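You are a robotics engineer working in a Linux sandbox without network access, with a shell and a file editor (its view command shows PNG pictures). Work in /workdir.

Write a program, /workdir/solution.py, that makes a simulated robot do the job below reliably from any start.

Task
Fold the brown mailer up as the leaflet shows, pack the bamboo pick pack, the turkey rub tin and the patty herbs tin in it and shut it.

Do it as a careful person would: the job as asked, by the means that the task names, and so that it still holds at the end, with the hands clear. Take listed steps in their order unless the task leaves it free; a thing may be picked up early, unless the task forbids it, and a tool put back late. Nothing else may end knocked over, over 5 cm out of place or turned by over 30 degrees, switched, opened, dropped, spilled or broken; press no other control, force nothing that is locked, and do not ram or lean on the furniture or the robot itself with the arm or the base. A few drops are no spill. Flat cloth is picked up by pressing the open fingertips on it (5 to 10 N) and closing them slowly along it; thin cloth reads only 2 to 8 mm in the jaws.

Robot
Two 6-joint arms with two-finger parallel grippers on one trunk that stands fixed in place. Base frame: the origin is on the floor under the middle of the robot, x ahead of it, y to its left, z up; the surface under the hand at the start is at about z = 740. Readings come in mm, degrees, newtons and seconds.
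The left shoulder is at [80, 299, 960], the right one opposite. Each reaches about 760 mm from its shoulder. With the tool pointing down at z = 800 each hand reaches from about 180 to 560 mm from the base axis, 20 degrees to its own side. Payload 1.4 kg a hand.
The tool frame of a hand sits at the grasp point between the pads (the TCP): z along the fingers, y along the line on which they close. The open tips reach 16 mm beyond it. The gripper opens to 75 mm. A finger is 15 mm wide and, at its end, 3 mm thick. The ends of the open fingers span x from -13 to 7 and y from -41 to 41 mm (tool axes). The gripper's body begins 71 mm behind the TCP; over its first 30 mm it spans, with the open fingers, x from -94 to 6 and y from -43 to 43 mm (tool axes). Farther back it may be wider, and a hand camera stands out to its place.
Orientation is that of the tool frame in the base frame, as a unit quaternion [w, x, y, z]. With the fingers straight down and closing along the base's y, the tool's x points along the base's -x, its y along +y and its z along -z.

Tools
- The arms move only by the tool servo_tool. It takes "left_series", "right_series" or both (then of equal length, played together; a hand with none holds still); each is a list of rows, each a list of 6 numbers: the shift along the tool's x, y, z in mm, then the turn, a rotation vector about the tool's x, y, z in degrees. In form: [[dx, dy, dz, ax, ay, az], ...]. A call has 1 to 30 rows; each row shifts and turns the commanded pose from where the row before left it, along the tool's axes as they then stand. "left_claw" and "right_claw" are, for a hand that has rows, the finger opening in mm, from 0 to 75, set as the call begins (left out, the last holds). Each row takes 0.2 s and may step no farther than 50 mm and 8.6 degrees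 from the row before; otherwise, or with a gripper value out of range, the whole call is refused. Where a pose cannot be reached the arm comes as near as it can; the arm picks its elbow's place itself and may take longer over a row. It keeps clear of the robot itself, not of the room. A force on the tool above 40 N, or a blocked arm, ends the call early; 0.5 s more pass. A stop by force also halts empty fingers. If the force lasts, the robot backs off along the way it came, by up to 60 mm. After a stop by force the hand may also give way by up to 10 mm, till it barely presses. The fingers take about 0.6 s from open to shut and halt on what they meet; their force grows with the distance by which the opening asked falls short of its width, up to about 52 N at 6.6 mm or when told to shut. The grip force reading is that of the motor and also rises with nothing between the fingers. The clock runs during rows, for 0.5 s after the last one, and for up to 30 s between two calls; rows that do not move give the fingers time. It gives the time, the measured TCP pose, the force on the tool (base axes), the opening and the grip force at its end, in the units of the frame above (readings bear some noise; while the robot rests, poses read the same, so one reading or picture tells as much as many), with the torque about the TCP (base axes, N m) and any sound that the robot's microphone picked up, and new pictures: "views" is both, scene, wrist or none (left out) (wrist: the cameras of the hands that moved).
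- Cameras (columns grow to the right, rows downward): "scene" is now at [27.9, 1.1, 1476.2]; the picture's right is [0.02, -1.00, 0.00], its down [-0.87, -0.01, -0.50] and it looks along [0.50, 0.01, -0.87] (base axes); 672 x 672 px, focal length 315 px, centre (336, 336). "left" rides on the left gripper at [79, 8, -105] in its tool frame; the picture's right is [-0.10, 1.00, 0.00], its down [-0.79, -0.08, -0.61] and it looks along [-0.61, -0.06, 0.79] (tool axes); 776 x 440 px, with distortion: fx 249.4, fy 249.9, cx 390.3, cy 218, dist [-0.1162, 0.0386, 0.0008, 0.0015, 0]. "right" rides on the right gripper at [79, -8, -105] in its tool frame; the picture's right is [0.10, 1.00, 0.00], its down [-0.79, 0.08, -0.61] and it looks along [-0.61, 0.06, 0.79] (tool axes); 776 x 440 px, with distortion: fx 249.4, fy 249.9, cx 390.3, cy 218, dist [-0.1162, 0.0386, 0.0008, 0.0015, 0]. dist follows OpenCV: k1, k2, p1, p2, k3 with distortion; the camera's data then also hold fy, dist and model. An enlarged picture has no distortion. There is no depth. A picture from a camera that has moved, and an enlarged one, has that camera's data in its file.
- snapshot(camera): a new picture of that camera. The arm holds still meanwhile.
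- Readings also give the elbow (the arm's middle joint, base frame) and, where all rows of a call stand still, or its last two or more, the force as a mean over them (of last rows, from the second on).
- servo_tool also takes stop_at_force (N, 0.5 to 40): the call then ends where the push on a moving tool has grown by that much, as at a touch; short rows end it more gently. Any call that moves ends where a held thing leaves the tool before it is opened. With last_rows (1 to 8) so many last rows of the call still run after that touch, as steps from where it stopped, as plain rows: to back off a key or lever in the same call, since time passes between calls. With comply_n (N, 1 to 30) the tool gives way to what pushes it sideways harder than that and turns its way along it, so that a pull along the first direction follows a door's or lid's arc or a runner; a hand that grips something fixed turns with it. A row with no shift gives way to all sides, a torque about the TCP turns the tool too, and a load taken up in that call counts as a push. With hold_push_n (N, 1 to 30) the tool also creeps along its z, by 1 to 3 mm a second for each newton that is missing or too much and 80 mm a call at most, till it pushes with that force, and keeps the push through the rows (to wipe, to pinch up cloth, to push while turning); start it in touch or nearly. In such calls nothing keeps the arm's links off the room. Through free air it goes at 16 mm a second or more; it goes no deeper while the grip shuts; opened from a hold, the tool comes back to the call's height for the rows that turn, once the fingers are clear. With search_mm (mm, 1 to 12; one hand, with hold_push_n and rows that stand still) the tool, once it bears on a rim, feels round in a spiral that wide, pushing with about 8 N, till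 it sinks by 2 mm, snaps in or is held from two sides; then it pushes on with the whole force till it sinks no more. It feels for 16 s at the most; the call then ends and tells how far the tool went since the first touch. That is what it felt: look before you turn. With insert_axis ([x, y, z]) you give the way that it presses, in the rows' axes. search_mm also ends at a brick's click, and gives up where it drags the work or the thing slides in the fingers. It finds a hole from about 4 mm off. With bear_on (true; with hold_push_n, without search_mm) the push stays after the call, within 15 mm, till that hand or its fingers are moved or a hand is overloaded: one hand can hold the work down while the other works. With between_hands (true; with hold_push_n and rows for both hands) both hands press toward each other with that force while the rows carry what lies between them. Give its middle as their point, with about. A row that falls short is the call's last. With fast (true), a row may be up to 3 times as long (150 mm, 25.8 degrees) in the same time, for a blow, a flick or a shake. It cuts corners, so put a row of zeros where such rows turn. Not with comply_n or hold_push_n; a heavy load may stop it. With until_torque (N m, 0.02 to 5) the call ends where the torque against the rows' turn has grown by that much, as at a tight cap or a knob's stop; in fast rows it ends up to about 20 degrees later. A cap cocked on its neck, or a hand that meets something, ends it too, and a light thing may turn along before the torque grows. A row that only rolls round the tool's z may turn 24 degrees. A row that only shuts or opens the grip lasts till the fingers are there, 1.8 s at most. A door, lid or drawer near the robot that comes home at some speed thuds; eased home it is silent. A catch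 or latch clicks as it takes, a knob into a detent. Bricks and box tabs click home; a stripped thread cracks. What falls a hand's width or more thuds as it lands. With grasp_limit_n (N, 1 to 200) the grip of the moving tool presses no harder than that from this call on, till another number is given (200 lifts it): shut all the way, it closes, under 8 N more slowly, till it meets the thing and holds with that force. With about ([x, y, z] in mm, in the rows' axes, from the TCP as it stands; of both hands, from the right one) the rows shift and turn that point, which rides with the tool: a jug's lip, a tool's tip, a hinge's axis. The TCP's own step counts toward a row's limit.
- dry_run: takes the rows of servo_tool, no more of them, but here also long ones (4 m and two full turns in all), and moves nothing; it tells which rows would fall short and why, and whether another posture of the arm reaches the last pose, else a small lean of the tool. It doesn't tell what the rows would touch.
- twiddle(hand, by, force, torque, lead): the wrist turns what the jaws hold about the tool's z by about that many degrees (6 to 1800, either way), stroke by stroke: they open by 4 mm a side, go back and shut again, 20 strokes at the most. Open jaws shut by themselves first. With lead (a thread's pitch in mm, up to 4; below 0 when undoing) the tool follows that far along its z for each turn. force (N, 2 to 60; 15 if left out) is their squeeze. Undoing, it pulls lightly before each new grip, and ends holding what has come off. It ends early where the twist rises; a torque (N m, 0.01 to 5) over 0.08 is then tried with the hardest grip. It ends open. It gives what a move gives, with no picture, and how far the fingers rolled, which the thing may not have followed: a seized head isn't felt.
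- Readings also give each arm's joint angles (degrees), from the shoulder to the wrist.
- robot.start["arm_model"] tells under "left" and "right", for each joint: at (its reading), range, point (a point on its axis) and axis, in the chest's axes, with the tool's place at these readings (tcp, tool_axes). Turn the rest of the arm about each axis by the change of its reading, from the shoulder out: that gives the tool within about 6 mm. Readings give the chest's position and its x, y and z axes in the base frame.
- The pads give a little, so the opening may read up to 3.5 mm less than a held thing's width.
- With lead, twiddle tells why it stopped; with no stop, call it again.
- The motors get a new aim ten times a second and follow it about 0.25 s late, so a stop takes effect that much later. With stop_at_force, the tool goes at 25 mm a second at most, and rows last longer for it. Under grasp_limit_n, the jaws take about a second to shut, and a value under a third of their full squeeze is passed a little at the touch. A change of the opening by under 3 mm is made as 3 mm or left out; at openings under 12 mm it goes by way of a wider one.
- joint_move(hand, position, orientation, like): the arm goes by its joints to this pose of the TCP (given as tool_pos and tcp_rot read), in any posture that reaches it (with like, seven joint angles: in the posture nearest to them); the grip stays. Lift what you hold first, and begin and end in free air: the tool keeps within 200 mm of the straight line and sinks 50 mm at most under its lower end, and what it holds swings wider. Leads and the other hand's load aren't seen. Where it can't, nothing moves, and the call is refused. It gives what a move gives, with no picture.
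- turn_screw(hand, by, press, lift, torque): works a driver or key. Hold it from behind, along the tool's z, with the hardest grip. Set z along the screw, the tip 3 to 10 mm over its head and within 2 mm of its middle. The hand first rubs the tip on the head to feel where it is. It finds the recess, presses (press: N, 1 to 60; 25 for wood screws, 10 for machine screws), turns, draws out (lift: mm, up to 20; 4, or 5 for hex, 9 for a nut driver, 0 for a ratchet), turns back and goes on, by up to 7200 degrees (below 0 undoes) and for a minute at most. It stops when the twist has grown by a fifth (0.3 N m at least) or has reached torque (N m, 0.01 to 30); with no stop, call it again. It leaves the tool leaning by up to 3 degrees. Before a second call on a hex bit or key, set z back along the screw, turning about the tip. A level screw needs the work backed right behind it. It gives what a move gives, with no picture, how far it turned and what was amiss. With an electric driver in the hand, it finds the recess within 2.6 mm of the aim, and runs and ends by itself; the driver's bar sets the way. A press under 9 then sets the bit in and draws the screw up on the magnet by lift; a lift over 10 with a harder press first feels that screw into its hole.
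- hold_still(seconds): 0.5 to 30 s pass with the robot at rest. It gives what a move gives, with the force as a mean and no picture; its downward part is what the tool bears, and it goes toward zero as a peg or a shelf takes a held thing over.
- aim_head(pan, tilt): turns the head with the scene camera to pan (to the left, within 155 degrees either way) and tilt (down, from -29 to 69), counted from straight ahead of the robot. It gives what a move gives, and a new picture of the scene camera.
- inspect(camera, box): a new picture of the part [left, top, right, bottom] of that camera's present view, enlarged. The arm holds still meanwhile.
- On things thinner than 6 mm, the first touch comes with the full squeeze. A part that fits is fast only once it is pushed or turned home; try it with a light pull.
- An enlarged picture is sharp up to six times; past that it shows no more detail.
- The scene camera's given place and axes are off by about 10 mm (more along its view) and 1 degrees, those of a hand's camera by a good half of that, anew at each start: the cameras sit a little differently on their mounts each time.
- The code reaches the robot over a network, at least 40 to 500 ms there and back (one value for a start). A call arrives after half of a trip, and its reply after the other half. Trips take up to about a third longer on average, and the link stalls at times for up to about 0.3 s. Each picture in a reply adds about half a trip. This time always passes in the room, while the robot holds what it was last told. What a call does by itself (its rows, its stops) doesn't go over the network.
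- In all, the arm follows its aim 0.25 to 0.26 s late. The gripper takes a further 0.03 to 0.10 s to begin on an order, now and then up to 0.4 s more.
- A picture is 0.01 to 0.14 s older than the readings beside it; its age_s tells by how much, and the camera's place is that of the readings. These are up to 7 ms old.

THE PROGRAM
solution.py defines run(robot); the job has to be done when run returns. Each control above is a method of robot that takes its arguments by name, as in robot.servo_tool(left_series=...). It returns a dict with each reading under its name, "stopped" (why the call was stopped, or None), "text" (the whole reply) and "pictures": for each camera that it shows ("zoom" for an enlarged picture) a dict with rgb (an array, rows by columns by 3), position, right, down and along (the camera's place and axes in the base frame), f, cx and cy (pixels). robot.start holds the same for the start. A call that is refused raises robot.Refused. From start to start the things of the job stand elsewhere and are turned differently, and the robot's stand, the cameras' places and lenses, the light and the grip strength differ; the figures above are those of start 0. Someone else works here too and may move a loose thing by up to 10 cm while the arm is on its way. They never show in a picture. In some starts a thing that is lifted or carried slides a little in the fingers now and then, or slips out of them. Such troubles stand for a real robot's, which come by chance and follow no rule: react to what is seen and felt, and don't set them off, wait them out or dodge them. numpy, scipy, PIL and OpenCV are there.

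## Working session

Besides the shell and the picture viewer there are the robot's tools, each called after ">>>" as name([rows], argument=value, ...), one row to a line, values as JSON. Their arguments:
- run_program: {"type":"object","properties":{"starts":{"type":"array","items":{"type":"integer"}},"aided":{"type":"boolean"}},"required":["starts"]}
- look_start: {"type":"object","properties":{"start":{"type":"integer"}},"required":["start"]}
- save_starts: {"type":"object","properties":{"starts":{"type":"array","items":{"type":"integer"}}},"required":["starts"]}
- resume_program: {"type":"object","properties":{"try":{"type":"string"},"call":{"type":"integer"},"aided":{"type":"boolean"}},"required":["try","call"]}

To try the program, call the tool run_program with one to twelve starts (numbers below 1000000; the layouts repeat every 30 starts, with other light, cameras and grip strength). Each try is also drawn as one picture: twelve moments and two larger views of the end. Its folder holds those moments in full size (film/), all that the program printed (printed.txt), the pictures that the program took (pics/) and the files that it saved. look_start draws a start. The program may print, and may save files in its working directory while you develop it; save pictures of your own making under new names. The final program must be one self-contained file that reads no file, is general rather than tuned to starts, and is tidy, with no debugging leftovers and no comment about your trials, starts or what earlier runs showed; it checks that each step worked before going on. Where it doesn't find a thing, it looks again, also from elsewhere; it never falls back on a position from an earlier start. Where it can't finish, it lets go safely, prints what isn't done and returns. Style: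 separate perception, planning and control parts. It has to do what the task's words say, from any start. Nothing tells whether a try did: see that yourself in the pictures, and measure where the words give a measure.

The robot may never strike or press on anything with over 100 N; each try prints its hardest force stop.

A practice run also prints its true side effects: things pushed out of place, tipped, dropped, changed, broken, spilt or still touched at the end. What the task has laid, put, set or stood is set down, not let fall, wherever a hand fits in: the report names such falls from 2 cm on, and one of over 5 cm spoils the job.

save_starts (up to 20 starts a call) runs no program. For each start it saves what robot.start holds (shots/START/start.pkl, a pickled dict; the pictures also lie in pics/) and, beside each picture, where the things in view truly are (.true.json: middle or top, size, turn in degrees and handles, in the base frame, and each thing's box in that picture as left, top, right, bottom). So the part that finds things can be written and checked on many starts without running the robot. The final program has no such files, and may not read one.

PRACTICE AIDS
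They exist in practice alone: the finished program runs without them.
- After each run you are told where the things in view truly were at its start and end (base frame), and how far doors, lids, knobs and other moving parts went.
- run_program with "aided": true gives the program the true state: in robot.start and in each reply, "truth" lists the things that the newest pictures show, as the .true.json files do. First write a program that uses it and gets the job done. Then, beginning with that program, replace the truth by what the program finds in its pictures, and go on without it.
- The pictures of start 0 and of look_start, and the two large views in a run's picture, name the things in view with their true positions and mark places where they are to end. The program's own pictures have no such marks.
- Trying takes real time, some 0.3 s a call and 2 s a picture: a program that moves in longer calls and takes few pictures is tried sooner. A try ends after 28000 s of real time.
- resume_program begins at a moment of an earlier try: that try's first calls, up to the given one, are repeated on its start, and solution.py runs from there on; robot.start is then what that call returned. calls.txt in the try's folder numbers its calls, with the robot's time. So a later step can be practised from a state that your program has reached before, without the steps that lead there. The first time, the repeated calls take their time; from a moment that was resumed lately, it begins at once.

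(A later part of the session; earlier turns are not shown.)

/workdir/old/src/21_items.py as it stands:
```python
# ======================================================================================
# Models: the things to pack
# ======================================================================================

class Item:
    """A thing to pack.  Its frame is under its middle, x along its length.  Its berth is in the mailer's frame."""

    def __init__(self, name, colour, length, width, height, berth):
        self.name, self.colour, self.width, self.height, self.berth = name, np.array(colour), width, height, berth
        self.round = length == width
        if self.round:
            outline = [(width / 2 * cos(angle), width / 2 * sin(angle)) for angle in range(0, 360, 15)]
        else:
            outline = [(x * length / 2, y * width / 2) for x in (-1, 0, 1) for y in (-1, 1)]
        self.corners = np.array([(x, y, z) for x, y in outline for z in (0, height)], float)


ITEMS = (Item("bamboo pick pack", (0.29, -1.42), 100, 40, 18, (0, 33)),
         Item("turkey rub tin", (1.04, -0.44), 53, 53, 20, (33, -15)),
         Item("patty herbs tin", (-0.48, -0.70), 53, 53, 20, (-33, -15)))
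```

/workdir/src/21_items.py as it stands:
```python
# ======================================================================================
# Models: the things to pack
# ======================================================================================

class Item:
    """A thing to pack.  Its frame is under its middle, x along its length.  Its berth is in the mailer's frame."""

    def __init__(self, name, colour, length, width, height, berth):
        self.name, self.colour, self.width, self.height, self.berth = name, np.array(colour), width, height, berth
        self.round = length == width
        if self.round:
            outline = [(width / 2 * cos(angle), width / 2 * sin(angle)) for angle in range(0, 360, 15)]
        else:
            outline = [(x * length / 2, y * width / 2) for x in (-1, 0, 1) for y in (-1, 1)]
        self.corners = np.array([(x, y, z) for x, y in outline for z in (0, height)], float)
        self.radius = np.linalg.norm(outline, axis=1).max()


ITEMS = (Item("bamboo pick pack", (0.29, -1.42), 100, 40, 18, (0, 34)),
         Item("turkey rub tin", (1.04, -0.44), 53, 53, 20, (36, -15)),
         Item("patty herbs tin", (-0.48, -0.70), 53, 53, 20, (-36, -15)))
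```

>>> run_program(starts=[0,5,28,2,16,9], aided=true)

```text
start 0: the program ran to its end; ended at 717 s after 498 calls; force stops 0; side effects: none; picture: runs/062_start0/film.png
truly, at the start (base frame, mm): brown mailer middle [405.0, 183.0, 741.0], turned 162.0 degrees; bamboo pick pack middle [307.0, -386.0, 749.0], turned 104.0 degrees; brown mailer inside top [404.0, 180.0, 743.0], turned 162.0 degrees; turkey rub tin middle [460.0, 465.0, 750.0], turned 68.0 degrees; patty herbs tin middle [254.0, 386.0, 750.0], turned 116.0 degrees; brown mailer right lid wing middle [247.0, 50.0, 741.0], turned to 0.0 degrees (shut 90.0, open 0.0); brown mailer right front ear middle [317.0, 302.0, 741.0], turned to -0.0 degrees (shut 90.0, open 0.0); brown mailer right wall top middle [248.0, 233.0, 741.0], turned to 0.0 degrees (shut 90.0, open 0.0); brown mailer right outer wall middle [281.0, 223.0, 741.0], turned to -0.0 degrees (shut 90.0, open 0.0); brown mailer lid middle [352.0, 17.0, 741.0], turned to -0.0 degrees (shut 90.0, open 0.0); brown mailer right inner wall middle [216.0, 244.0, 741.0], turned to 0.0 degrees (shut 90.0, open 0.0); brown mailer tuck flap middle [327.0, -62.0, 741.0], turned to -0.0 degrees (shut 90.0, open 0.0); brown mailer right back ear middle [265.0, 137.0, 741.0], turned to 0.0 degrees (shut 90.0, open 0.0); brown mailer back wall middle [379.0, 99.0, 741.0], turned to -0.0 degrees (shut 90.0, open 0.0); brown mailer front wall middle [432.0, 267.0, 741.0], turned to 0.0 degrees (shut 90.0, open 0.0); brown mailer left lid wing middle [457.0, -17.0, 741.0], turned to 0.0 degrees (shut 90.0, open 0.0)
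truly, at the end (base frame, mm): brown mailer right wall top middle [483.0, -93.0, 805.0], turned to 80.9 degrees (shut 90.0, open 0.0); brown mailer left wall top middle [485.0, 97.0, 805.0], turned to 80.5 degrees (shut 90.0, open 0.0); brown mailer right outer wall middle [483.0, -97.0, 773.0], turned to 89.6 degrees (shut 90.0, open 0.0); brown mailer right inner wall middle [483.0, -89.0, 775.0], turned to 98.3 degrees (shut 90.0, open 0.0); brown mailer left outer wall middle [485.0, 100.0, 773.0], turned to 89.6 degrees (shut 90.0, open 0.0); brown mailer left inner wall middle [485.0, 93.0, 775.0], turned to 98.8 degrees (shut 90.0, open 0.0); brown mailer right lid wing middle [484.0, -80.0, 780.0], turned to 103.3 degrees (shut 90.0, open 0.0); brown mailer left lid wing middle [486.0, 84.0, 779.0], turned to 102.6 degrees (shut 90.0, open 0.0)
truly, parts that move: brown mailer right lid wing turns from 90 (shut) to 0 (open) degrees: 0 at the start, 0 to 172 on the way, 103.3 at the end; brown mailer right front ear turns from 90 (shut) to 0 (open) degrees: -0 at the start, -0 to 160.9 on the way, 89.5 at the end; brown mailer right wall top turns from 90 (shut) to 0 (open) degrees: 0 at the start, 0 to 96.8 on the way, 80.9 at the end; brown mailer right outer wall turns from 90 (shut) to 0 (open) degrees: -0 at the start, -0 to 90.4 on the way, 89.6 at the end; brown mailer lid turns from 90 (shut) to 0 (open) degrees: -0 at the start, -31.3 to 91.4 on the way, 91.4 at the end; brown mailer right inner wall turns from 90 (shut) to 0 (open) degrees: 0 at the start, 0 to 110.7 on the way, 98.3 at the end; brown mailer tuck flap turns from 90 (shut) to 0 (open) degrees: -0 at the start, -1.2 to 115.2 on the way, 88.2 at the end; brown mailer right back ear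 turns from 90 (shut) to 0 (open) degrees: 0 at the start, -44.6 to 160.8 on the way, 89.5 at the end

start 5: the program ran to its end; ended at 828 s after 594 calls; force stops 0; side effects: kit picks broken; picture: runs/062_start5/film.png
truly, at the start (base frame, mm): brown mailer middle [437.0, -40.0, 741.0], turned -177.0 degrees; bamboo pick pack middle [281.0, -362.0, 749.0], turned 81.0 degrees; brown mailer inside top [437.0, -44.0, 743.0], turned -177.0 degrees; turkey rub tin middle [516.0, 178.0, 750.0], turned 57.0 degrees; patty herbs tin middle [360.0, 211.0, 750.0], turned -125.0 degrees; brown mailer right front ear middle [312.0, 40.0, 741.0], turned to -0.0 degrees (shut 90.0, open 0.0); brown mailer right back ear middle [322.0, -133.0, 741.0], turned to 0.0 degrees (shut 90.0, open 0.0); brown mailer right lid wing middle [336.0, -221.0, 741.0], turned to 0.0 degrees (shut 90.0, open 0.0); brown mailer right wall top middle [272.0, -49.0, 741.0], turned to 0.0 degrees (shut 90.0, open 0.0); brown mailer right outer wall middle [307.0, -47.0, 741.0], turned to -0.0 degrees (shut 90.0, open 0.0); brown mailer right inner wall middle [238.0, -51.0, 741.0], turned to 0.0 degrees (shut 90.0, open 0.0); brown mailer back wall middle [441.0, -128.0, 741.0], turned to -0.0 degrees (shut 90.0, open 0.0); brown mailer front wall middle [432.0, 47.0, 741.0], turned to 0.0 degrees (shut 90.0, open 0.0); brown mailer lid middle [446.0, -214.0, 741.0], turned to -0.0 degrees (shut 90.0, open 0.0); brown mailer tuck flap middle [451.0, -297.0, 741.0], turned to -0.0 degrees (shut 90.0, open 0.0); brown mailer left lid wing middle [556.0, -209.0, 741.0], turned to 0.0 degrees (shut 90.0, open 0.0)
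truly, at the end (base frame, mm): brown mailer right wall top middle [477.0, -106.0, 805.0], turned to 80.2 degrees (shut 90.0, open 0.0); brown mailer left wall top middle [483.0, 84.0, 805.0], turned to 80.4 degrees (shut 90.0, open 0.0); brown mailer right outer wall middle [476.0, -110.0, 773.0], turned to 89.6 degrees (shut 90.0, open 0.0); brown mailer left outer wall middle [483.0, 87.0, 773.0], turned to 89.6 degrees (shut 90.0, open 0.0); brown mailer left inner wall middle [483.0, 80.0, 775.0], turned to 98.8 degrees (shut 90.0, open 0.0); brown mailer right inner wall middle [477.0, -103.0, 775.0], turned to 99.1 degrees (shut 90.0, open 0.0); brown mailer left lid wing middle [484.0, 71.0, 779.0], turned to 102.6 degrees (shut 90.0, open 0.0); brown mailer right lid wing middle [478.0, -93.0, 780.0], turned to 103.3 degrees (shut 90.0, open 0.0)
truly, parts that move: brown mailer right front ear turns from 90 (shut) to 0 (open) degrees: -0 at the start, -0 to 163.2 on the way, 89.5 at the end; brown mailer right back ear turns from 90 (shut) to 0 (open) degrees: 0 at the start, -43.7 to 161.4 on the way, 89.5 at the end; brown mailer right lid wing turns from 90 (shut) to 0 (open) degrees: 0 at the start, 0 to 172 on the way, 103.3 at the end; brown mailer right wall top turns from 90 (shut) to 0 (open) degrees: 0 at the start, 0 to 97.3 on the way, 80.2 at the end; brown mailer right outer wall turns from 90 (shut) to 0 (open) degrees: -0 at the start, -0 to 90.4 on the way, 89.6 at the end; brown mailer right inner wall turns from 90 (shut) to 0 (open) degrees: 0 at the start, 0 to 109.9 on the way, 99.1 at the end; brown mailer back wall turns from 90 (shut) to 0 (open) degrees: -0 at the start, -0 to 152.5 on the way, 91.1 at the end; brown mailer front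 wall turns from 90 (shut) to 0 (open) degrees: 0 at the start, -0.2 to 90.8 on the way, 89.2 at the end

start 28: the program ran to its end; ended at 759 s after 538 calls; force stops 0; side effects: none; picture: runs/062_start28/film.png
truly, at the start (base frame, mm): brown mailer middle [480.0, -184.0, 741.0], turned -17.0 degrees; bamboo pick pack middle [472.0, -413.0, 749.0], turned -5.0 degrees; brown mailer inside top [481.0, -180.0, 743.0], turned -17.0 degrees; turkey rub tin middle [510.0, 186.0, 750.0], turned 139.0 degrees; patty herbs tin middle [324.0, 172.0, 750.0], turned -38.0 degrees; brown mailer left lid wing middle [425.0, 16.0, 741.0], turned to 0.0 degrees (shut 90.0, open 0.0); brown mailer left back ear middle [390.0, -66.0, 741.0], turned to 0.0 degrees (shut 90.0, open 0.0); brown mailer left front ear middle [340.0, -232.0, 741.0], turned to -0.0 degrees (shut 90.0, open 0.0); brown mailer left outer wall middle [356.0, -146.0, 741.0], turned to -0.0 degrees (shut 90.0, open 0.0); brown mailer left wall top middle [322.0, -136.0, 741.0], turned to -0.0 degrees (shut 90.0, open 0.0); brown mailer left inner wall middle [290.0, -126.0, 741.0], turned to 0.0 degrees (shut 90.0, open 0.0); brown mailer front wall middle [454.0, -268.0, 741.0], turned to 0.0 degrees (shut 90.0, open 0.0); brown mailer lid middle [531.0, -17.0, 741.0], turned to -0.0 degrees (shut 90.0, open 0.0); brown mailer tuck flap middle [555.0, 62.0, 741.0], turned to -0.0 degrees (shut 90.0, open 0.0); brown mailer back wall middle [506.0, -99.0, 741.0], turned to -0.0 degrees (shut 90.0, open 0.0); brown mailer right front ear middle [570.0, -302.0, 741.0], turned to -0.0 degrees (shut 90.0, open 0.0)
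truly, at the end (base frame, mm): brown mailer middle [492.0, 5.0, 741.0], turned -90.0 degrees; brown mailer right wall top middle [492.0, -90.0, 805.0], turned to 79.9 degrees (shut 90.0, open 0.0); brown mailer left wall top middle [493.0, 100.0, 805.0], turned to 80.7 degrees (shut 90.0, open 0.0); brown mailer right outer wall middle [492.0, -94.0, 773.0], turned to 89.6 degrees (shut 90.0, open 0.0); brown mailer right inner wall middle [492.0, -86.0, 775.0], turned to 99.3 degrees (shut 90.0, open 0.0); brown mailer left outer wall middle [493.0, 103.0, 773.0], turned to 89.6 degrees (shut 90.0, open 0.0); brown mailer right lid wing middle [493.0, -77.0, 780.0], turned to 103.3 degrees (shut 90.0, open 0.0); brown mailer left inner wall middle [493.0, 96.0, 775.0], turned to 98.5 degrees (shut 90.0, open 0.0); brown mailer left lid wing middle [494.0, 87.0, 779.0], turned to 102.6 degrees (shut 90.0, open 0.0)
truly, parts that move: brown mailer left lid wing turns from 90 (shut) to 0 (open) degrees: 0 at the start, -18.1 to 172 on the way, 102.6 at the end; brown mailer left back ear turns from 90 (shut) to 0 (open) degrees: 0 at the start, -45.6 to 160.8 on the way, 89.5 at the end; brown mailer left front ear turns from 90 (shut) to 0 (open) degrees: -0 at the start, -0 to 163.1 on the way, 89.5 at the end; brown mailer left outer wall turns from 90 (shut) to 0 (open) degrees: -0 at the start, -0 to 90.4 on the way, 89.6 at the end; brown mailer left wall top turns from 90 (shut) to 0 (open) degrees: -0 at the start, -0 to 98.9 on the way, 80.7 at the end; brown mailer left inner wall turns from 90 (shut) to 0 (open) degrees: 0 at the start, 0 to 110.3 on the way, 98.5 at the end; brown mailer front wall turns from 90 (shut) to 0 (open) degrees: 0 at the start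, 0 to 91.1 on the way, 89.3 at the end; brown mailer lid turns from 90 (shut) to 0 (open) degrees: -0 at the start, -33.1 to 91.4 on the way, 91.4 at the end

start 2: the program ran to its end; ended at 653 s after 482 calls; force stops 0; side effects: none; picture: runs/062_start2/film.png
truly, at the start (base frame, mm): brown mailer middle [402.0, 73.0, 741.0], turned -95.0 degrees; bamboo pick pack middle [683.0, -179.0, 749.0], turned 89.0 degrees; brown mailer inside top [406.0, 73.0, 743.0], turned -95.0 degrees; turkey rub tin middle [555.0, 317.0, 750.0], turned 122.0 degrees; patty herbs tin middle [694.0, 239.0, 750.0], turned -56.0 degrees; brown mailer right front ear middle [305.0, -39.0, 741.0], turned to -0.0 degrees (shut 90.0, open 0.0); brown mailer left inner wall middle [419.0, 272.0, 741.0], turned to 0.0 degrees (shut 90.0, open 0.0); brown mailer right wall top middle [388.0, -91.0, 741.0], turned to 0.0 degrees (shut 90.0, open 0.0); brown mailer left wall top middle [416.0, 238.0, 741.0], turned to 0.0 degrees (shut 90.0, open 0.0); brown mailer right inner wall middle [385.0, -125.0, 741.0], turned to 0.0 degrees (shut 90.0, open 0.0); brown mailer left front ear middle [326.0, 200.0, 741.0], turned to -0.0 degrees (shut 90.0, open 0.0); brown mailer right outer wall middle [391.0, -56.0, 741.0], turned to -0.0 degrees (shut 90.0, open 0.0); brown mailer left outer wall middle [413.0, 203.0, 741.0], turned to -0.0 degrees (shut 90.0, open 0.0); brown mailer right back ear middle [478.0, -54.0, 741.0], turned to 0.0 degrees (shut 90.0, open 0.0); brown mailer left back ear middle [499.0, 185.0, 741.0], turned to 0.0 degrees (shut 90.0, open 0.0); brown mailer front wall middle [315.0, 81.0, 741.0], turned to -0.0 degrees (shut 90.0, open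 0.0)
truly, at the end (base frame, mm): brown mailer right wall top middle [476.0, -95.0, 805.0], turned to 81.3 degrees (shut 90.0, open 0.0); brown mailer left wall top middle [471.0, 95.0, 805.0], turned to 79.7 degrees (shut 90.0, open 0.0); brown mailer right outer wall middle [476.0, -99.0, 773.0], turned to 89.6 degrees (shut 90.0, open 0.0); brown mailer right inner wall middle [476.0, -92.0, 775.0], turned to 98.0 degrees (shut 90.0, open 0.0); brown mailer left outer wall middle [471.0, 98.0, 773.0], turned to 89.6 degrees (shut 90.0, open 0.0); brown mailer left inner wall middle [471.0, 91.0, 775.0], turned to 99.5 degrees (shut 90.0, open 0.0); brown mailer right lid wing middle [477.0, -82.0, 780.0], turned to 103.3 degrees (shut 90.0, open 0.0); brown mailer left lid wing middle [472.0, 82.0, 779.0], turned to 102.2 degrees (shut 90.0, open 0.0)
truly, parts that move: brown mailer right front ear turns from 90 (shut) to 0 (open) degrees: -0 at the start, -0 to 161.2 on the way, 89.5 at the end; brown mailer left inner wall turns from 90 (shut) to 0 (open) degrees: 0 at the start, 0 to 110.3 on the way, 99.5 at the end; brown mailer right wall top turns from 90 (shut) to 0 (open) degrees: 0 at the start, 0 to 96.9 on the way, 81.3 at the end; brown mailer left wall top turns from 90 (shut) to 0 (open) degrees: 0 at the start, 0 to 91.5 on the way, 79.7 at the end; brown mailer right inner wall turns from 90 (shut) to 0 (open) degrees: 0 at the start, 0 to 110.2 on the way, 98 at the end; brown mailer left front ear turns from 90 (shut) to 0 (open) degrees: -0 at the start, -0 to 165.8 on the way, 89.5 at the end; brown mailer right outer wall turns from 90 (shut) to 0 (open) degrees: -0 at the start, -0 to 90.4 on the way, 89.6 at the end; brown mailer left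 outer wall turns from 90 (shut) to 0 (open) degrees: -0 at the start, -0 to 90.4 on the way, 89.6 at the end

start 16: the program ran to its end; ended at 417 s after 265 calls; force stops 0; side effects: none; picture: runs/062_start16/film.png
truly, at the start (base frame, mm): brown mailer middle [481.0, -12.0, 741.0], turned 70.0 degrees; bamboo pick pack middle [376.0, -341.0, 749.0], turned -5.0 degrees; brown mailer inside top [478.0, -10.0, 743.0], turned 70.0 degrees; turkey rub tin middle [533.0, 299.0, 750.0], turned 92.0 degrees; patty herbs tin middle [439.0, 298.0, 750.0], turned -61.0 degrees; brown mailer left back ear middle [360.0, -96.0, 741.0], turned to 0.0 degrees (shut 90.0, open 0.0); brown mailer left lid wing middle [280.0, -57.0, 741.0], turned to 0.0 degrees (shut 90.0, open 0.0); brown mailer left wall top middle [426.0, -167.0, 741.0], turned to 0.0 degrees (shut 90.0, open 0.0); brown mailer left inner wall middle [415.0, -199.0, 741.0], turned to 0.0 degrees (shut 90.0, open 0.0); brown mailer left outer wall middle [438.0, -134.0, 741.0], turned to -0.0 degrees (shut 90.0, open 0.0); brown mailer lid middle [317.0, 47.0, 741.0], turned to -0.0 degrees (shut 90.0, open 0.0); brown mailer back wall middle [398.0, 18.0, 741.0], turned to -0.0 degrees (shut 90.0, open 0.0); brown mailer tuck flap middle [239.0, 75.0, 741.0], turned to -0.0 degrees (shut 90.0, open 0.0); brown mailer left front ear middle [523.0, -154.0, 741.0], turned to -0.0 degrees (shut 90.0, open 0.0); brown mailer front wall middle [564.0, -41.0, 741.0], turned to 0.0 degrees (shut 90.0, open 0.0); brown mailer right lid wing middle [354.0, 151.0, 741.0], turned to 0.0 degrees (shut 90.0, open 0.0)
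truly, at the end (base frame, mm): brown mailer middle [419.0, 0.0, 742.0], turned -87.0 degrees; bamboo pick pack middle [387.0, -420.0, 749.0], turned -17.0 degrees; brown mailer inside top [423.0, 0.0, 743.0], turned -87.0 degrees; turkey rub tin middle [502.0, 392.0, 750.0], turned 104.0 degrees; patty herbs tin middle [413.0, 390.0, 750.0], turned -47.0 degrees; brown mailer left inner wall middle [408.0, 199.0, 742.0], turned to 0.0 degrees (shut 90.0, open 0.0); brown mailer right inner wall middle [431.0, -199.0, 742.0], turned to 0.0 degrees (shut 90.0, open 0.0); brown mailer left wall top middle [410.0, 165.0, 742.0], turned to 0.1 degrees (shut 90.0, open 0.0); brown mailer right front ear middle [340.0, -125.0, 742.0], turned to 0.2 degrees (shut 90.0, open 0.0); brown mailer right wall top middle [429.0, -164.0, 742.0], turned to 0.1 degrees (shut 90.0, open 0.0); brown mailer left front ear middle [326.0, 115.0, 742.0], turned to 0.0 degrees (shut 90.0, open 0.0); brown mailer right outer wall middle [427.0, -130.0, 742.0], turned to 0.2 degrees (shut 90.0, open 0.0); brown mailer left outer wall middle [412.0, 130.0, 741.0], turned to -0.0 degrees (shut 90.0, open 0.0); brown mailer left back ear middle [499.0, 125.0, 742.0], turned to 0.1 degrees (shut 90.0, open 0.0); brown mailer right back ear middle [513.0, -115.0, 742.0], turned to 0.2 degrees (shut 90.0, open 0.0)
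truly, parts that move: brown mailer left back ear turns from 90 (shut) to 0 (open) degrees: 0 at the start, 0 to 0.1 on the way, 0.1 at the end; brown mailer left lid wing turns from 90 (shut) to 0 (open) degrees: 0 at the start, 0 to 47.2 on the way, 21 at the end; brown mailer left wall top turns from 90 (shut) to 0 (open) degrees: 0 at the start, 0 to 0.2 on the way, 0.1 at the end; brown mailer left inner wall turns from 90 (shut) to 0 (open) degrees: 0 at the start, 0 to 0 on the way, 0 at the end; brown mailer left outer wall turns from 90 (shut) to 0 (open) degrees: -0 at the start, -0 to -0 on the way, -0 at the end; brown mailer lid turns from 90 (shut) to 0 (open) degrees: -0 at the start, -0 to 0.1 on the way, 0.1 at the end; brown mailer back wall turns from 90 (shut) to 0 (open) degrees: -0 at the start, -0.1 to 0.9 on the way, -0 at the end; brown mailer tuck flap turns from 90 (shut) to 0 (open) degrees: -0 at the start, -0 to -0 on the way, 0 at the end
FAILED 4 fold the back and front walls

start 9: the program ran to its end; ended at 629 s after 474 calls; force stops 0; side effects: none; picture: runs/062_start9/film.png
truly, at the start (base frame, mm): brown mailer middle [469.0, 72.0, 741.0], turned -106.0 degrees; bamboo pick pack middle [495.0, -243.0, 749.0], turned 62.0 degrees; brown mailer inside top [473.0, 71.0, 743.0], turned -106.0 degrees; turkey rub tin middle [356.0, 432.0, 750.0], turned -14.0 degrees; patty herbs tin middle [536.0, 377.0, 750.0], turned 88.0 degrees; brown mailer left front ear middle [418.0, 211.0, 741.0], turned to -0.0 degrees (shut 90.0, open 0.0); brown mailer front wall middle [384.0, 96.0, 741.0], turned to 0.0 degrees (shut 90.0, open 0.0); brown mailer left outer wall middle [504.0, 197.0, 741.0], turned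 to -0.0 degrees (shut 90.0, open 0.0); brown mailer left wall top middle [513.0, 231.0, 741.0], turned to 0.0 degrees (shut 90.0, open 0.0); brown mailer left inner wall middle [522.0, 264.0, 741.0], turned to 0.0 degrees (shut 90.0, open 0.0); brown mailer right inner wall middle [415.0, -120.0, 741.0], turned to 0.0 degrees (shut 90.0, open 0.0); brown mailer left back ear middle [585.0, 164.0, 741.0], turned to 0.0 degrees (shut 90.0, open 0.0); brown mailer right front ear middle [353.0, -20.0, 741.0], turned to -0.0 degrees (shut 90.0, open 0.0); brown mailer right wall top middle [424.0, -87.0, 741.0], turned to 0.0 degrees (shut 90.0, open 0.0); brown mailer back wall middle [554.0, 48.0, 741.0], turned to -0.0 degrees (shut 90.0, open 0.0); brown mailer right outer wall middle [434.0, -53.0, 741.0], turned to -0.0 degrees (shut 90.0, open 0.0)
truly, at the end (base frame, mm): brown mailer right wall top middle [478.0, -92.0, 805.0], turned to 80.4 degrees (shut 90.0, open 0.0); brown mailer left wall top middle [478.0, 98.0, 805.0], turned to 80.7 degrees (shut 90.0, open 0.0); brown mailer right outer wall middle [478.0, -96.0, 773.0], turned to 89.6 degrees (shut 90.0, open 0.0); brown mailer right inner wall middle [478.0, -88.0, 775.0], turned to 98.9 degrees (shut 90.0, open 0.0); brown mailer left outer wall middle [478.0, 101.0, 773.0], turned to 89.6 degrees (shut 90.0, open 0.0); brown mailer left inner wall middle [478.0, 94.0, 775.0], turned to 98.6 degrees (shut 90.0, open 0.0); brown mailer right lid wing middle [479.0, -79.0, 780.0], turned to 103.3 degrees (shut 90.0, open 0.0); brown mailer left lid wing middle [479.0, 85.0, 779.0], turned to 102.0 degrees (shut 90.0, open 0.0)
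truly, parts that move: brown mailer left front ear turns from 90 (shut) to 0 (open) degrees: -0 at the start, -0 to 167.5 on the way, 89.5 at the end; brown mailer front wall turns from 90 (shut) to 0 (open) degrees: 0 at the start, 0 to 90.5 on the way, 89.3 at the end; brown mailer left outer wall turns from 90 (shut) to 0 (open) degrees: -0 at the start, -0 to 90.4 on the way, 89.6 at the end; brown mailer left wall top turns from 90 (shut) to 0 (open) degrees: 0 at the start, 0 to 98.1 on the way, 80.7 at the end; brown mailer left inner wall turns from 90 (shut) to 0 (open) degrees: 0 at the start, 0 to 107.9 on the way, 98.6 at the end; brown mailer right inner wall turns from 90 (shut) to 0 (open) degrees: 0 at the start, 0 to 110.6 on the way, 98.9 at the end; brown mailer left back ear turns from 90 (shut) to 0 (open) degrees: 0 at the start, -47.4 to 160.7 on the way, 89.5 at the end; brown mailer right front ear turns from 90 (shut) to 0 (open) degrees: -0 at the start, -0 to 163.5 on the way, 89.5 at the end
```

```bash
cd /workdir && cat > tools/sum.sh <<'E'
#!/bin/bash
# usage: sum.sh run  -> one block per start
for d in /workdir/runs/$1_start*; do echo "## $(basename $d): $(grep '^===' $d/log.txt | awk '{printf "%s@%s ",$2,$NF}') $(grep -c LOOK $d/log.txt) looks, slides $(grep -c 'LOOK make_room' $d/log.txt), pries $(grep -c 'pry_wing:.*|30.[1-9]' $d/log.txt) $(grep -h '^END' $d/log.txt)"
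grep -E 'Trying|!!|FAILED|EXC|While' $d/log.txt | cut -c1-${W:-150}; done
E
chmod +x tools/sum.sh; tools/sum.sh 062; sed -n '/=== 4/,$p' runs/062_start16/log.txt | cut -c1-150 | head -60
```

```text
## 062_start0: 0@0 1@31 2@36 3@104 4@139 5@219 6@236 7@268 8@302 9@337 10@370 11@398 12@427  46 looks, slides 5, pries 5 END call 498
## 062_start16: 0@0 1@35 2@40 3@139 4@174  16 looks, slides 6, pries 2 
  !! 221 servo_tool stopped in row 3 (right hand): the arm was blocked; the commanded pose is now the measured one []
Trying to fold the back and front walls: a move was cut short (stopped in row 3 (right hand): the arm was blocked; the commanded pose is now the measu
  !! 257 servo_tool stopped in row 3 (right hand): the arm was blocked; the commanded pose is now the measured one []
Trying to fold the back and front walls: a move was cut short (stopped in row 3 (right hand): the arm was blocked; the commanded pose is now the measu
FAILED 4 fold the back and front walls
## 062_start2: 0@0 1@33 2@38 3@92 4@125 5@206 6@223 7@256 8@289 9@323 10@356 11@383 12@411  42 looks, slides 1, pries 9 END call 482
## 062_start28: 0@0 1@52 2@57 3@134 4@169 5@252 6@269 7@302 8@336 9@370 10@407 11@439 12@468  44 looks, slides 3, pries 3 END call 538
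Trying to calibrate the cameras: a hand camera did not see the mailer
## 062_start5: 0@0 1@33 2@38 3@126 4@161 5@243 6@260 7@293 8@326 9@401 10@469 11@497 12@523  50 looks, slides 4, pries 12 END call 594
Trying to fold the left side wall: the tabs of the left side wall did not click home
Trying to pack the bamboo pick pack: the right hand can't reach [ 345. -376.  787.]
## 062_start9: 0@0 1@31 2@36 3@81 4@116 5@196 6@213 7@245 8@278 9@313 10@348 11@374 12@404  43 looks, slides 2, pries 4 END call 474
=== 4 fold the back and front walls call 174
177 LOOK fold_long_walls:2070 [425.9   0.1] -87.4   | off 0 a0.93  t=280 real=308
178 hold>approach:1821  r<-3,-2,-1|-0,0,0|0.0> 
181 LOOK hold>approach:1822 [426.1  -0. ] -87.3   | off 0 a0.94  t=292 real=315
182 take_flat_wing>hold:1831  r<0,-2,-3|-0,0,0|0.0> 
183 take_flat_wing>hold:1832  r<-3,1,5|-0,1,-1|0.0> [417,-2,-87] 
184 take_flat_wing>hold:1835  r<1,-3,-2|-0,0,-14|0.0> 
187 LOOK take_flat_wing>hold:1836 [427.    0.3] -87.2   | off 1 a0.94  t=299 real=325
188 take_flat_wing>pry_wing:1954  l<0,-0,-1|-0,0,0|29.5> 
189 take_flat_wing>pry_wing:1955  l<1,0,1|0,0,-0|29.5> r<0,-3,-2|-0,0,-14|0.0> 
190 take_flat_wing>pry_wing:1957  l<-3,3,5|1,1,-2|29.7> r<0,-3,-2|-0,0,-14|0.0> 
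191 take_flat_wing>pry_wing:1959  l<5,-1,1|4,-0,-3|30.1> r<-1,-3,-2|-3,0,-14|0.0> 
192 take_flat_wing>pry_wing:1961  l<-8,0,-7|6,-1,-0|30.1> r<-1,-3,-2|-3,1,-14|0.0> [417,-2,-87] w-29
193 take_flat_wing>pry_wing:1963  l<-3,-1,-0|1,-0,-0|29.5> r<2,-2,-3|-0,0,-14|0.0> [417,-2,-87] w-10
196 LOOK fold_long_walls>take_flat_wing:1974 [427.2   0.4] -87.4  w-10 | off 1 a0.92  t=312 real=349
197 take_flat_wing>pry_wing:1954  l<-1,-1,1|0,0,-0|29.5> 
198 take_flat_wing>pry_wing:1955  l<-2,-4,2|0,0,-1|29.5> r<2,-2,-3|-0,0,-14|0.0> 
199 pry_wing>settle:1697  l<1,2,2|0,0,-1|29.5> 
200 pry_wing>settle:1697  l<1,1,-0|0,-0,-1|29.5> 
201 take_flat_wing>pry_wing:1957  l<-8,2,4|1,1,-3|29.5> r<2,-2,-3|-0,0,-14|0.0> [417,-2,-87] w-8
202 take_flat_wing>pry_wing:1959  l<10,-3,1|4,0,-3|30.0> r<-1,-3,-2|-3,0,-14|0.0> [417,-2,-87] w-7
203 take_flat_wing>pry_wing:1961  l<2,0,-1|4,-0,-1|29.8> r<-1,-3,-2|-3,0,-14|0.0> [417,-1,-88] w-47
204 take_flat_wing>pry_wing:1963  l<-4,2,-0|0,-1,0|29.5> r<1,-3,-3|-0,0,-14|0.0> [417,-1,-88] w-21
207 LOOK fold_long_walls>take_flat_wing:1974 [427.5   1. ] -87.6  w-21 | off 1 a0.92  t=325 real=372
208 fold_long_walls>take_flat_wing:1978  l<-2,2,1|1,0,-0|49.6> 
209 fold_long_walls>take_flat_wing:1979  l<-0,-1,1|0,-0,-0|49.6> r<2,-2,-2|-0,0,-14|0.0> 
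210 fold_long_walls>take_flat_wing:1981  l<0,-2,3|1,1,-1|49.6> r<2,-2,-2|-0,0,-14|0.0> 
211 fold_long_walls>take_flat_wing:1982  l<-1,1,3|1,0,-1|49.6> r<2,-2,-2|-0,0,-14|0.0> 
212 take_flat_wing>pinch:1853  l<-1,3,4|0,-0,-1|2.5> r<2,-2,-2|-0,0,-14|0.0> [418,-1,-88] w-41
213 take_flat_wing>let_go:1794  r<1,4,3|0,-0,-0|0.0> 
214 take_flat_wing>let_go:1799  r<-1,3,-2|0,-1,1|0.0> 
215 hold>approach:1821  r<3,4,-1|2,-3,4|0.0> [417,-1,-88] w-41
218 LOOK hold>approach:1822 [427.2   0.9] -87.9  w-43 | off 1 a0.93  t=342 real=404
219 raise_back_wall>hold:1831  r<1,-2,-2|0,-1,1|0.0> 
220 raise_back_wall>hold:1832  r<-1,1,3|-1,1,-2|0.0> 
  !! 221 servo_tool stopped in row 3 (right hand): the arm was blocked; the commanded pose is now the measured one []
222 raise_back_wall>hold:1835  r<0,0,0|0,0,0|0.0> 
Trying to fold the back and front walls: a move was cut short (stopped in row 3 (right hand): the arm was blocked; the commanded pose is now the measu
223 let_go_of_all>let_go:1794  l<-0,1,1|0,0,-0|2.5> r<-0,-0,-0|-0,0,-0|0.0> 
224 let_go_of_all>let_go:1796  l<-2,1,1|1,0,-0|29.5> r<0,-0,0|-0,0,-0|0.0> [418,-1,-88] w-25
225 let_go_of_all>let_go:1799  l<-3,1,4|1,-0,-1|29.5> r<-0,-0,-0|0,-0,0|0.0> [417,-1,-87] w-21
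226 let_go_of_all>park:1784  l<-2,1,4|-1,-1,-3|29.5> [417,-1,-87] 
227 let_go_of_all>let_go:1794  r<-0,-0,0|-0,0,-0|0.0> 
228 let_go_of_all>let_go:1799  r<2,-6,-2|-1,3,-3|0.0> 
229 let_go_of_all>park:1784  r<3,-2,1|-0,1,-1|0.0> 
232 LOOK fold_long_walls:2070 [426.6   1.4] -87.3  w-43 | off 2 a0.89  t=364 real=436
233 hold>approach:1821  r<-1,-4,-6|0,0,1|0.0> [417,-1,-87] w-21
236 LOOK hold>approach:1822 [426.8   1.1] -87.2  w-43 | off 1 a0.88 ERR w-+22 t=369 real=441
237 take_flat_wing>hold:1831  r<2,-6,-7|0,0,1|0.0> 
238 take_flat_wing>hold:1832  r<-2,-3,5|-0,1,-2|0.0> [419,0,-87] w-21
239 take_flat_wing>hold:1835  r<1,-3,-3|0,0,-13|0.0> 
242 LOOK take_flat_wing>hold:1836 [428.8   2. ] -86.9  w-42 | off 3 a0.87 ERR w-+21 t=376 real=449
243 fold_long_walls>take_flat_wing:1978  l<-2,1,8|2,1,-2|50.5> 
244 fold_long_walls>take_flat_wing:1979  l<-1,2,10|1,-0,-2|50.5> r<1,-4,-3|0,-0,-13|0.0> 
245 take_flat_wing>settle:1697  l<0,0,0|0,-0,-1|50.5> 
246 fold_long_walls>take_flat_wing:1981  l<0,1,3|1,1,-2|50.5> r<1,-4,-3|0,-0,-13|0.0> 
247 fold_long_walls>take_flat_wing:1982  l<-7,3,4|3,1,-3|50.5> r<1,-4,-3|0,-0,-13|0.0> 
248 take_flat_wing>pinch:1853  l<1,2,3|0,-0,-2|2.5> r<1,-4,-3|0,0,-13|0.0> [419,0,-87] w-41
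249 take_flat_wing>let_go:1794  r<-0,3,2|0,-1,0|0.0> 
250 take_flat_wing>let_go:1799  r<1,-1,-8|0,-1,2|0.0> 
```

```bash
cd /workdir && sed -n '/=== 9/,/=== 10/p' runs/062_start5/log.txt | cut -c1-190 | head -60; cat src/21_items.py | tail -18
```

```text
=== 9 pack the bamboo pick pack call 401
402 pack>set_box_free:2239  r<-3,3,7|-1,0,-4|2.3> [425,-6,-91 t2] bam(319,-423,749) tur(513,381,750) pat(334,381,750) fe+90 F89 i+99 r+80 o+90 be+90 B89 L-11 fe-90 i-99
403 set_box_free>let_go:1794  r<1,-2,-2|0,0,1|2.3> [423,-8,-92] bam(319,-423,749) tur(513,381,750) pat(334,381,750) fe+90 F89 i+99 r+80 o+90 be+90 B89 L-11 fe-90 i-99
404 set_box_free>let_go:1796  r<1,-2,-2|0,0,1|30.3> [423,-9,-92] bam(319,-423,749) tur(513,381,750) pat(334,381,750) fe+90 F89 r+80 i+99 o+90 be+90 B89 L-11 fe-90 i-99
405 set_box_free>let_go:1799  r<0,-0,-0|0,-0,0|30.3> [423,-9,-92] bam(319,-423,749) tur(513,381,750) pat(334,381,750) r+80 fe+90 i+99 o+90 be+90 F89 L-11 B89 w-3
406 set_box_free>park:1784  l<-1,1,-0|-0,-0,0|35.4> r<-1,-1,-1|0,-0,2|30.3> [423,-9,-92] bam(319,-423,749) tur(513,381,750) pat(334,381,750) r-80 r+80 w-3 fe-90 fe+90 o-90 o+90 i-99 i+99 be+
409 LOOK pack>set_box_free:2242 [425.8   0.2] -90.6  F88 B89 L-9 | off 4 a0.84  t=595 real=1073
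412 pack>pick_up:2254  r<-1,-3,-0|0,-0,0|75.0> [423,-9,-92] bam(319,-423,749) tur(513,381,750) pat(334,381,750) fe+90 o+90 r+80 i+99 be+90 r-80 w-3 fe-90 o-90 i-99
414 pack>pick_up:2262  r<-1,-2,-0|0,-0,0|75.0> 
415 pick_up>settle:1697  r<-1,-1,-1|0,-0,1|75.0> 
416 pack>pick_up:2264  r<0,-1,-0|0,-0,0|75.0> 
417 pack>pick_up:2266  r<-0,-2,-2|0,-0,1|39.1> [423,-9,-92] bam(317,-422,749) tur(513,381,750) pat(334,381,750) fe+90 o+90 r+80 i+99 be+90 r-80 w-3 fe-90 o-90 i-99
418 pack>pick_up:2267  r<0,-1,-1|0,-0,1|39.1> [423,-9,-92] bam(319,-424,775) tur(513,381,750) pat(334,381,750) fe+90 o+90 r+80 i+99 be+90 r-80 w-3 fe-90 o-90 i-99
Trying to pack the bamboo pick pack: the right hand can't reach [ 345. -376.  787.]
419 let_go_of_all>park:1784  l<-1,1,0|-0,-0,-0|35.4> 
420 let_go_of_all>let_go:1794  r<1,1,-0|-0,-0,0|39.1> [423,-9,-92] bam(320,-424,775) tur(513,381,750) pat(334,381,750) fe+90 o+90 r+80 i+99 be+90 r-80 w-3 fe-90 o-90 i-99
  sound 421 crack
421 let_go_of_all>let_go:1796  r<1,1,-0|0,-0,0|34.5> 
422 let_go_of_all>let_go:1799  r<0,-1,-1|0,-0,1|34.5> [423,-9,-92] bam(319,-424,849) tur(513,381,750) pat(334,381,750) fe+90 r+80 o+90 i+99 be+90 r-80 w-3 fe-90 o-90 i-99
423 let_go_of_all>park:1784  r<1,-2,-1|-0,0,1|34.5> [423,-9,-92] bam(256,-407,955) tur(513,381,750) pat(334,381,750) r-80 r+80 w-3 fe-90 fe+90 o-90 o+90 i-99 i+99 be-90
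424 set_box_free>park:1784  l<-1,1,0|-0,-0,-0|35.4> r<0,-2,-1|-0,0,1|34.5> [423,-9,-92] bam(256,-407,956) tur(513,381,750) pat(334,381,750) r-80 r+80 w-3 fe-90 fe+90 o-90 o+90 i-99 i+99 be-9
427 LOOK pack>set_box_free:2235 [425.7   0.1] -90.6  F88 B89 L-10 | off 0 a0.85  t=618 real=1103
  sound 430 thud
430 pack>pick_up:2254  r<-0,-3,-1|-0,0,1|74.5> [423,-9,-92] bam(255,-410,749) tur(513,381,750) pat(334,381,750) r-80 w-3 fe-90 o-90 i-99 be-90
432 pick_up>park:1784  r<1,-1,0|0,-0,0|74.5> [423,-9,-92] bam(255,-410,749) tur(513,381,750) pat(334,381,750) r-80 w-3 fe-90 r+80 fe+90 o-90 o+90 i-99 i+99 be-90
434 stow>hover:1803  r<-0,-1,-0|0,-0,1|0.0> [423,-9,-92] bam(255,-410,749) tur(513,381,750) pat(334,381,750) fe+90 o+90 r+80 i+99 be+90 r-80 w-3 fe-90 o-90 i-99
436 stow>slide:1808  r<-2,-4,-1|0,-0,1|0.0> 
437 stow>slide:1809  r<-2,-3,1|0,0,-6|0.0> 
438 stow>slide:1810  r<1,5,2|0,1,-3|0.0> [423,-9,-92] bam(318,-422,749) tur(513,381,750) pat(334,381,750) fe+90 o+90 r+80 i+99 be+90 r-80 w-3 fe-90 o-90 i-99
439 stow>slide:1812  r<-2,-2,-1|0,-0,1|0.0> [423,-9,-92] bam(319,-422,749) tur(513,381,750) pat(334,381,750) fe+90 r+80 o+90 i+99 be+90 r-80 w-3 fe-90 o-90 i-99
440 stow>park:1784  r<1,-1,0|0,-0,-0|0.0> [423,-9,-92] bam(319,-422,749) tur(513,381,750) pat(334,381,750) r-80 r+80 w-3 fe-90 fe+90 o-90 o+90 i-99 i+99 be-90
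442 pack>pick_up:2254  r<-1,-2,-1|0,0,1|74.8> [423,-9,-92] bam(319,-422,749) tur(513,381,750) pat(334,381,750) fe+90 o+90 r+80 i+99 be+90 r-80 w-3 fe-90 o-90 i-99
444 pack>pick_up:2262  r<-2,-3,-3|0,0,2|74.8> 
445 pick_up>settle:1697  r<-1,-2,-1|0,0,2|74.8> 
446 pick_up>settle:1697  r<0,-0,-1|0,0,3|74.8> 
447 pack>pick_up:2264  r<0,0,2|0,-0,1|74.8> 
448 pack>pick_up:2266  r<1,-0,1|-0,0,2|35.4> [423,-9,-92] bam(318,-424,749) tur(513,381,750) pat(334,381,750) fe+90 o+90 r+80 i+99 be+90 r-80 w-3 fe-90 o-90 i-99
449 pack>pick_up:2267  r<2,2,1|-0,0,1|35.4> [423,-9,-92] bam(321,-425,772) tur(513,381,750) pat(334,381,750) fe+90 o+90 r+80 i+99 be+90 r-80 w-3 fe-90 o-90 i-99
450 pack>put_in:2279  r<-2,1,2|0,-0,1|35.4> [423,-9,-92] bam(400,-216,773) tur(513,381,750) pat(334,381,750) o+90 fe+90 r+80 i+99 be+90 F89 B89 L-11 i-99
453 LOOK pack>put_in:2281 [425.6  -0.5] -90.5  F88 B90 L-11 | off 1 a0.80  t=652 real=1138
454 pack>put_in:2283  r<-3,2,2|0,0,0|35.4> [423,-9,-92] bam(427,-10,778) tur(513,381,750) pat(334,381,750) B89 F89 i-99 L-11 i+99 r-80 r+80 o-90 be-90 o+90 fe-90
455 put_in>settle:1697  r<-1,1,1|0,0,0|35.4> [423,-9,-92] bam(426,-11,776) tur(513,381,750) pat(334,381,750) B89 F89 i-99 i+99 L-11 r-80 r+80 o-90 o+90 be-90 be+90
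456 put_in>settle:1697  r<1,-2,-3|0,-0,1|35.4> [423,-9,-92] bam(423,-14,772) tur(513,381,750) pat(334,381,750) F89 B89 i+99 i-99 r+80 o+90 fe+90 be+90 r-80 L-11 o-90
457 put_in>settle:1697  r<0,-0,-0|-0,0,1|35.4> [423,-9,-92] bam(425,-12,775) tur(513,381,750) pat(334,381,750) B89 F89 i+99 i-99 r+80 r-80 L-11 o+90 o-90 be+90 fe+90
458 pack>put_in:2286  r<-1,1,6|0,0,-1|35.4> [423,-9,-92] bam(426,-11,753) tur(513,381,750) pat(334,381,750) B89 F89 i-99 i+99 o-90 o+90 be-90 be+90 fe-90 fe+90 r-80
459 pack>put_in:2288  r<-1,0,5|0,0,-0|49.3> [423,-9,-92] bam(426,-11,752) tur(513,381,750) pat(334,381,750) B89 F89 i+99 i-99 o+90 o-90 be+90 be-90 fe+90 fe-90 r+80
460 pack>put_in:2292  r<-0,0,3|0,0,0|49.3> [423,-9,-92] bam(426,-11,752) tur(513,381,750) pat(334,381,750) B89 F89 i+99 i-99 L-11 r+80 r-80 o+90 o-90 be+90 be-90
461 pack>put_in:2293  r<-1,0,6|0,0,-1|0.0> [423,-9,-92] bam(426,-11,752) tur(513,381,750) pat(334,381,750) B89 F89 L-11 i-99 i+99 r-80 r+80 o-90 o+90 be-90 be+90
462 pack>put_in:2295  r<1,0,2|0,0,1|0.0> [428,-9,-92] bam(461,-12,752) tur(513,381,750) pat(334,381,750) B89 F89 i+99 i-99 be+90 o+90 be-90 o-90 fe+90 r+80 fe-90
463 pack>put_in:2296  r<1,-0,3|0,-0,1|0.0> [428,-9,-92] bam(461,-12,752) tur(513,381,750) pat(334,381,750) L-11 F89 r+80 r-80 B89 i+99 i-99 fe+90 fe-90 o+90 o-90
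464 put_in>stand_by:1787  r<2,0,-0|-0,-0,-0|0.0> [428,-9,-92] bam(461,-12,752) tur(513,381,750) pat(334,381,750) r+80 o+90 fe+90 i+99 be+90 L-11 F89 B89 r-80
465 put_in>park:1784  r<-1,-2,-1|-0,0,1|0.0> [428,-9,-92] bam(461,-12,752) tur(513,381,750) pat(334,381,750) r-80 r+80 fe-90 fe+90 w-3 o-90 o+90 i-99 i+99 be+90
468 LOOK pack:2314 [430.7  -0.1] -90.4  F88 B90 L-11 | off 5 a0.85  t=674 real=1163
=== 10 pack the turkey rub tin call 469
    """A thing to pack.  Its frame is under its middle, x along its length.  Its berth is in the mailer's frame."""

    def __init__(self, name, colour, length, width, height, berth):
        self.name, self.colour, self.width, self.height, self.berth = name, np.array(colour), width, height, berth
        self.round = length == width
        if self.round:
            outline = [(width / 2 * cos(angle), width / 2 * sin(angle)) for angle in range(0, 360, 15)]
        else:
            outline = [(x * length / 2, y * width / 2) for x in (-1, 0, 1) for y in (-1, 1)]
        self.corners = np.array([(x, y, z) for x, y in outline for z in (0, height)], float)
        self.radius = np.linalg.norm(outline, axis=1).max()


ITEMS = (Item("bamboo pick pack", (0.29, -1.42), 100, 40, 18, (0, 34)),
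         Item("turkey rub tin", (1.04, -0.44), 53, 53, 20, (36, -15)),
         Item("patty herbs tin", (-0.48, -0.70), 53, 53, 20, (-36, -15)))
```

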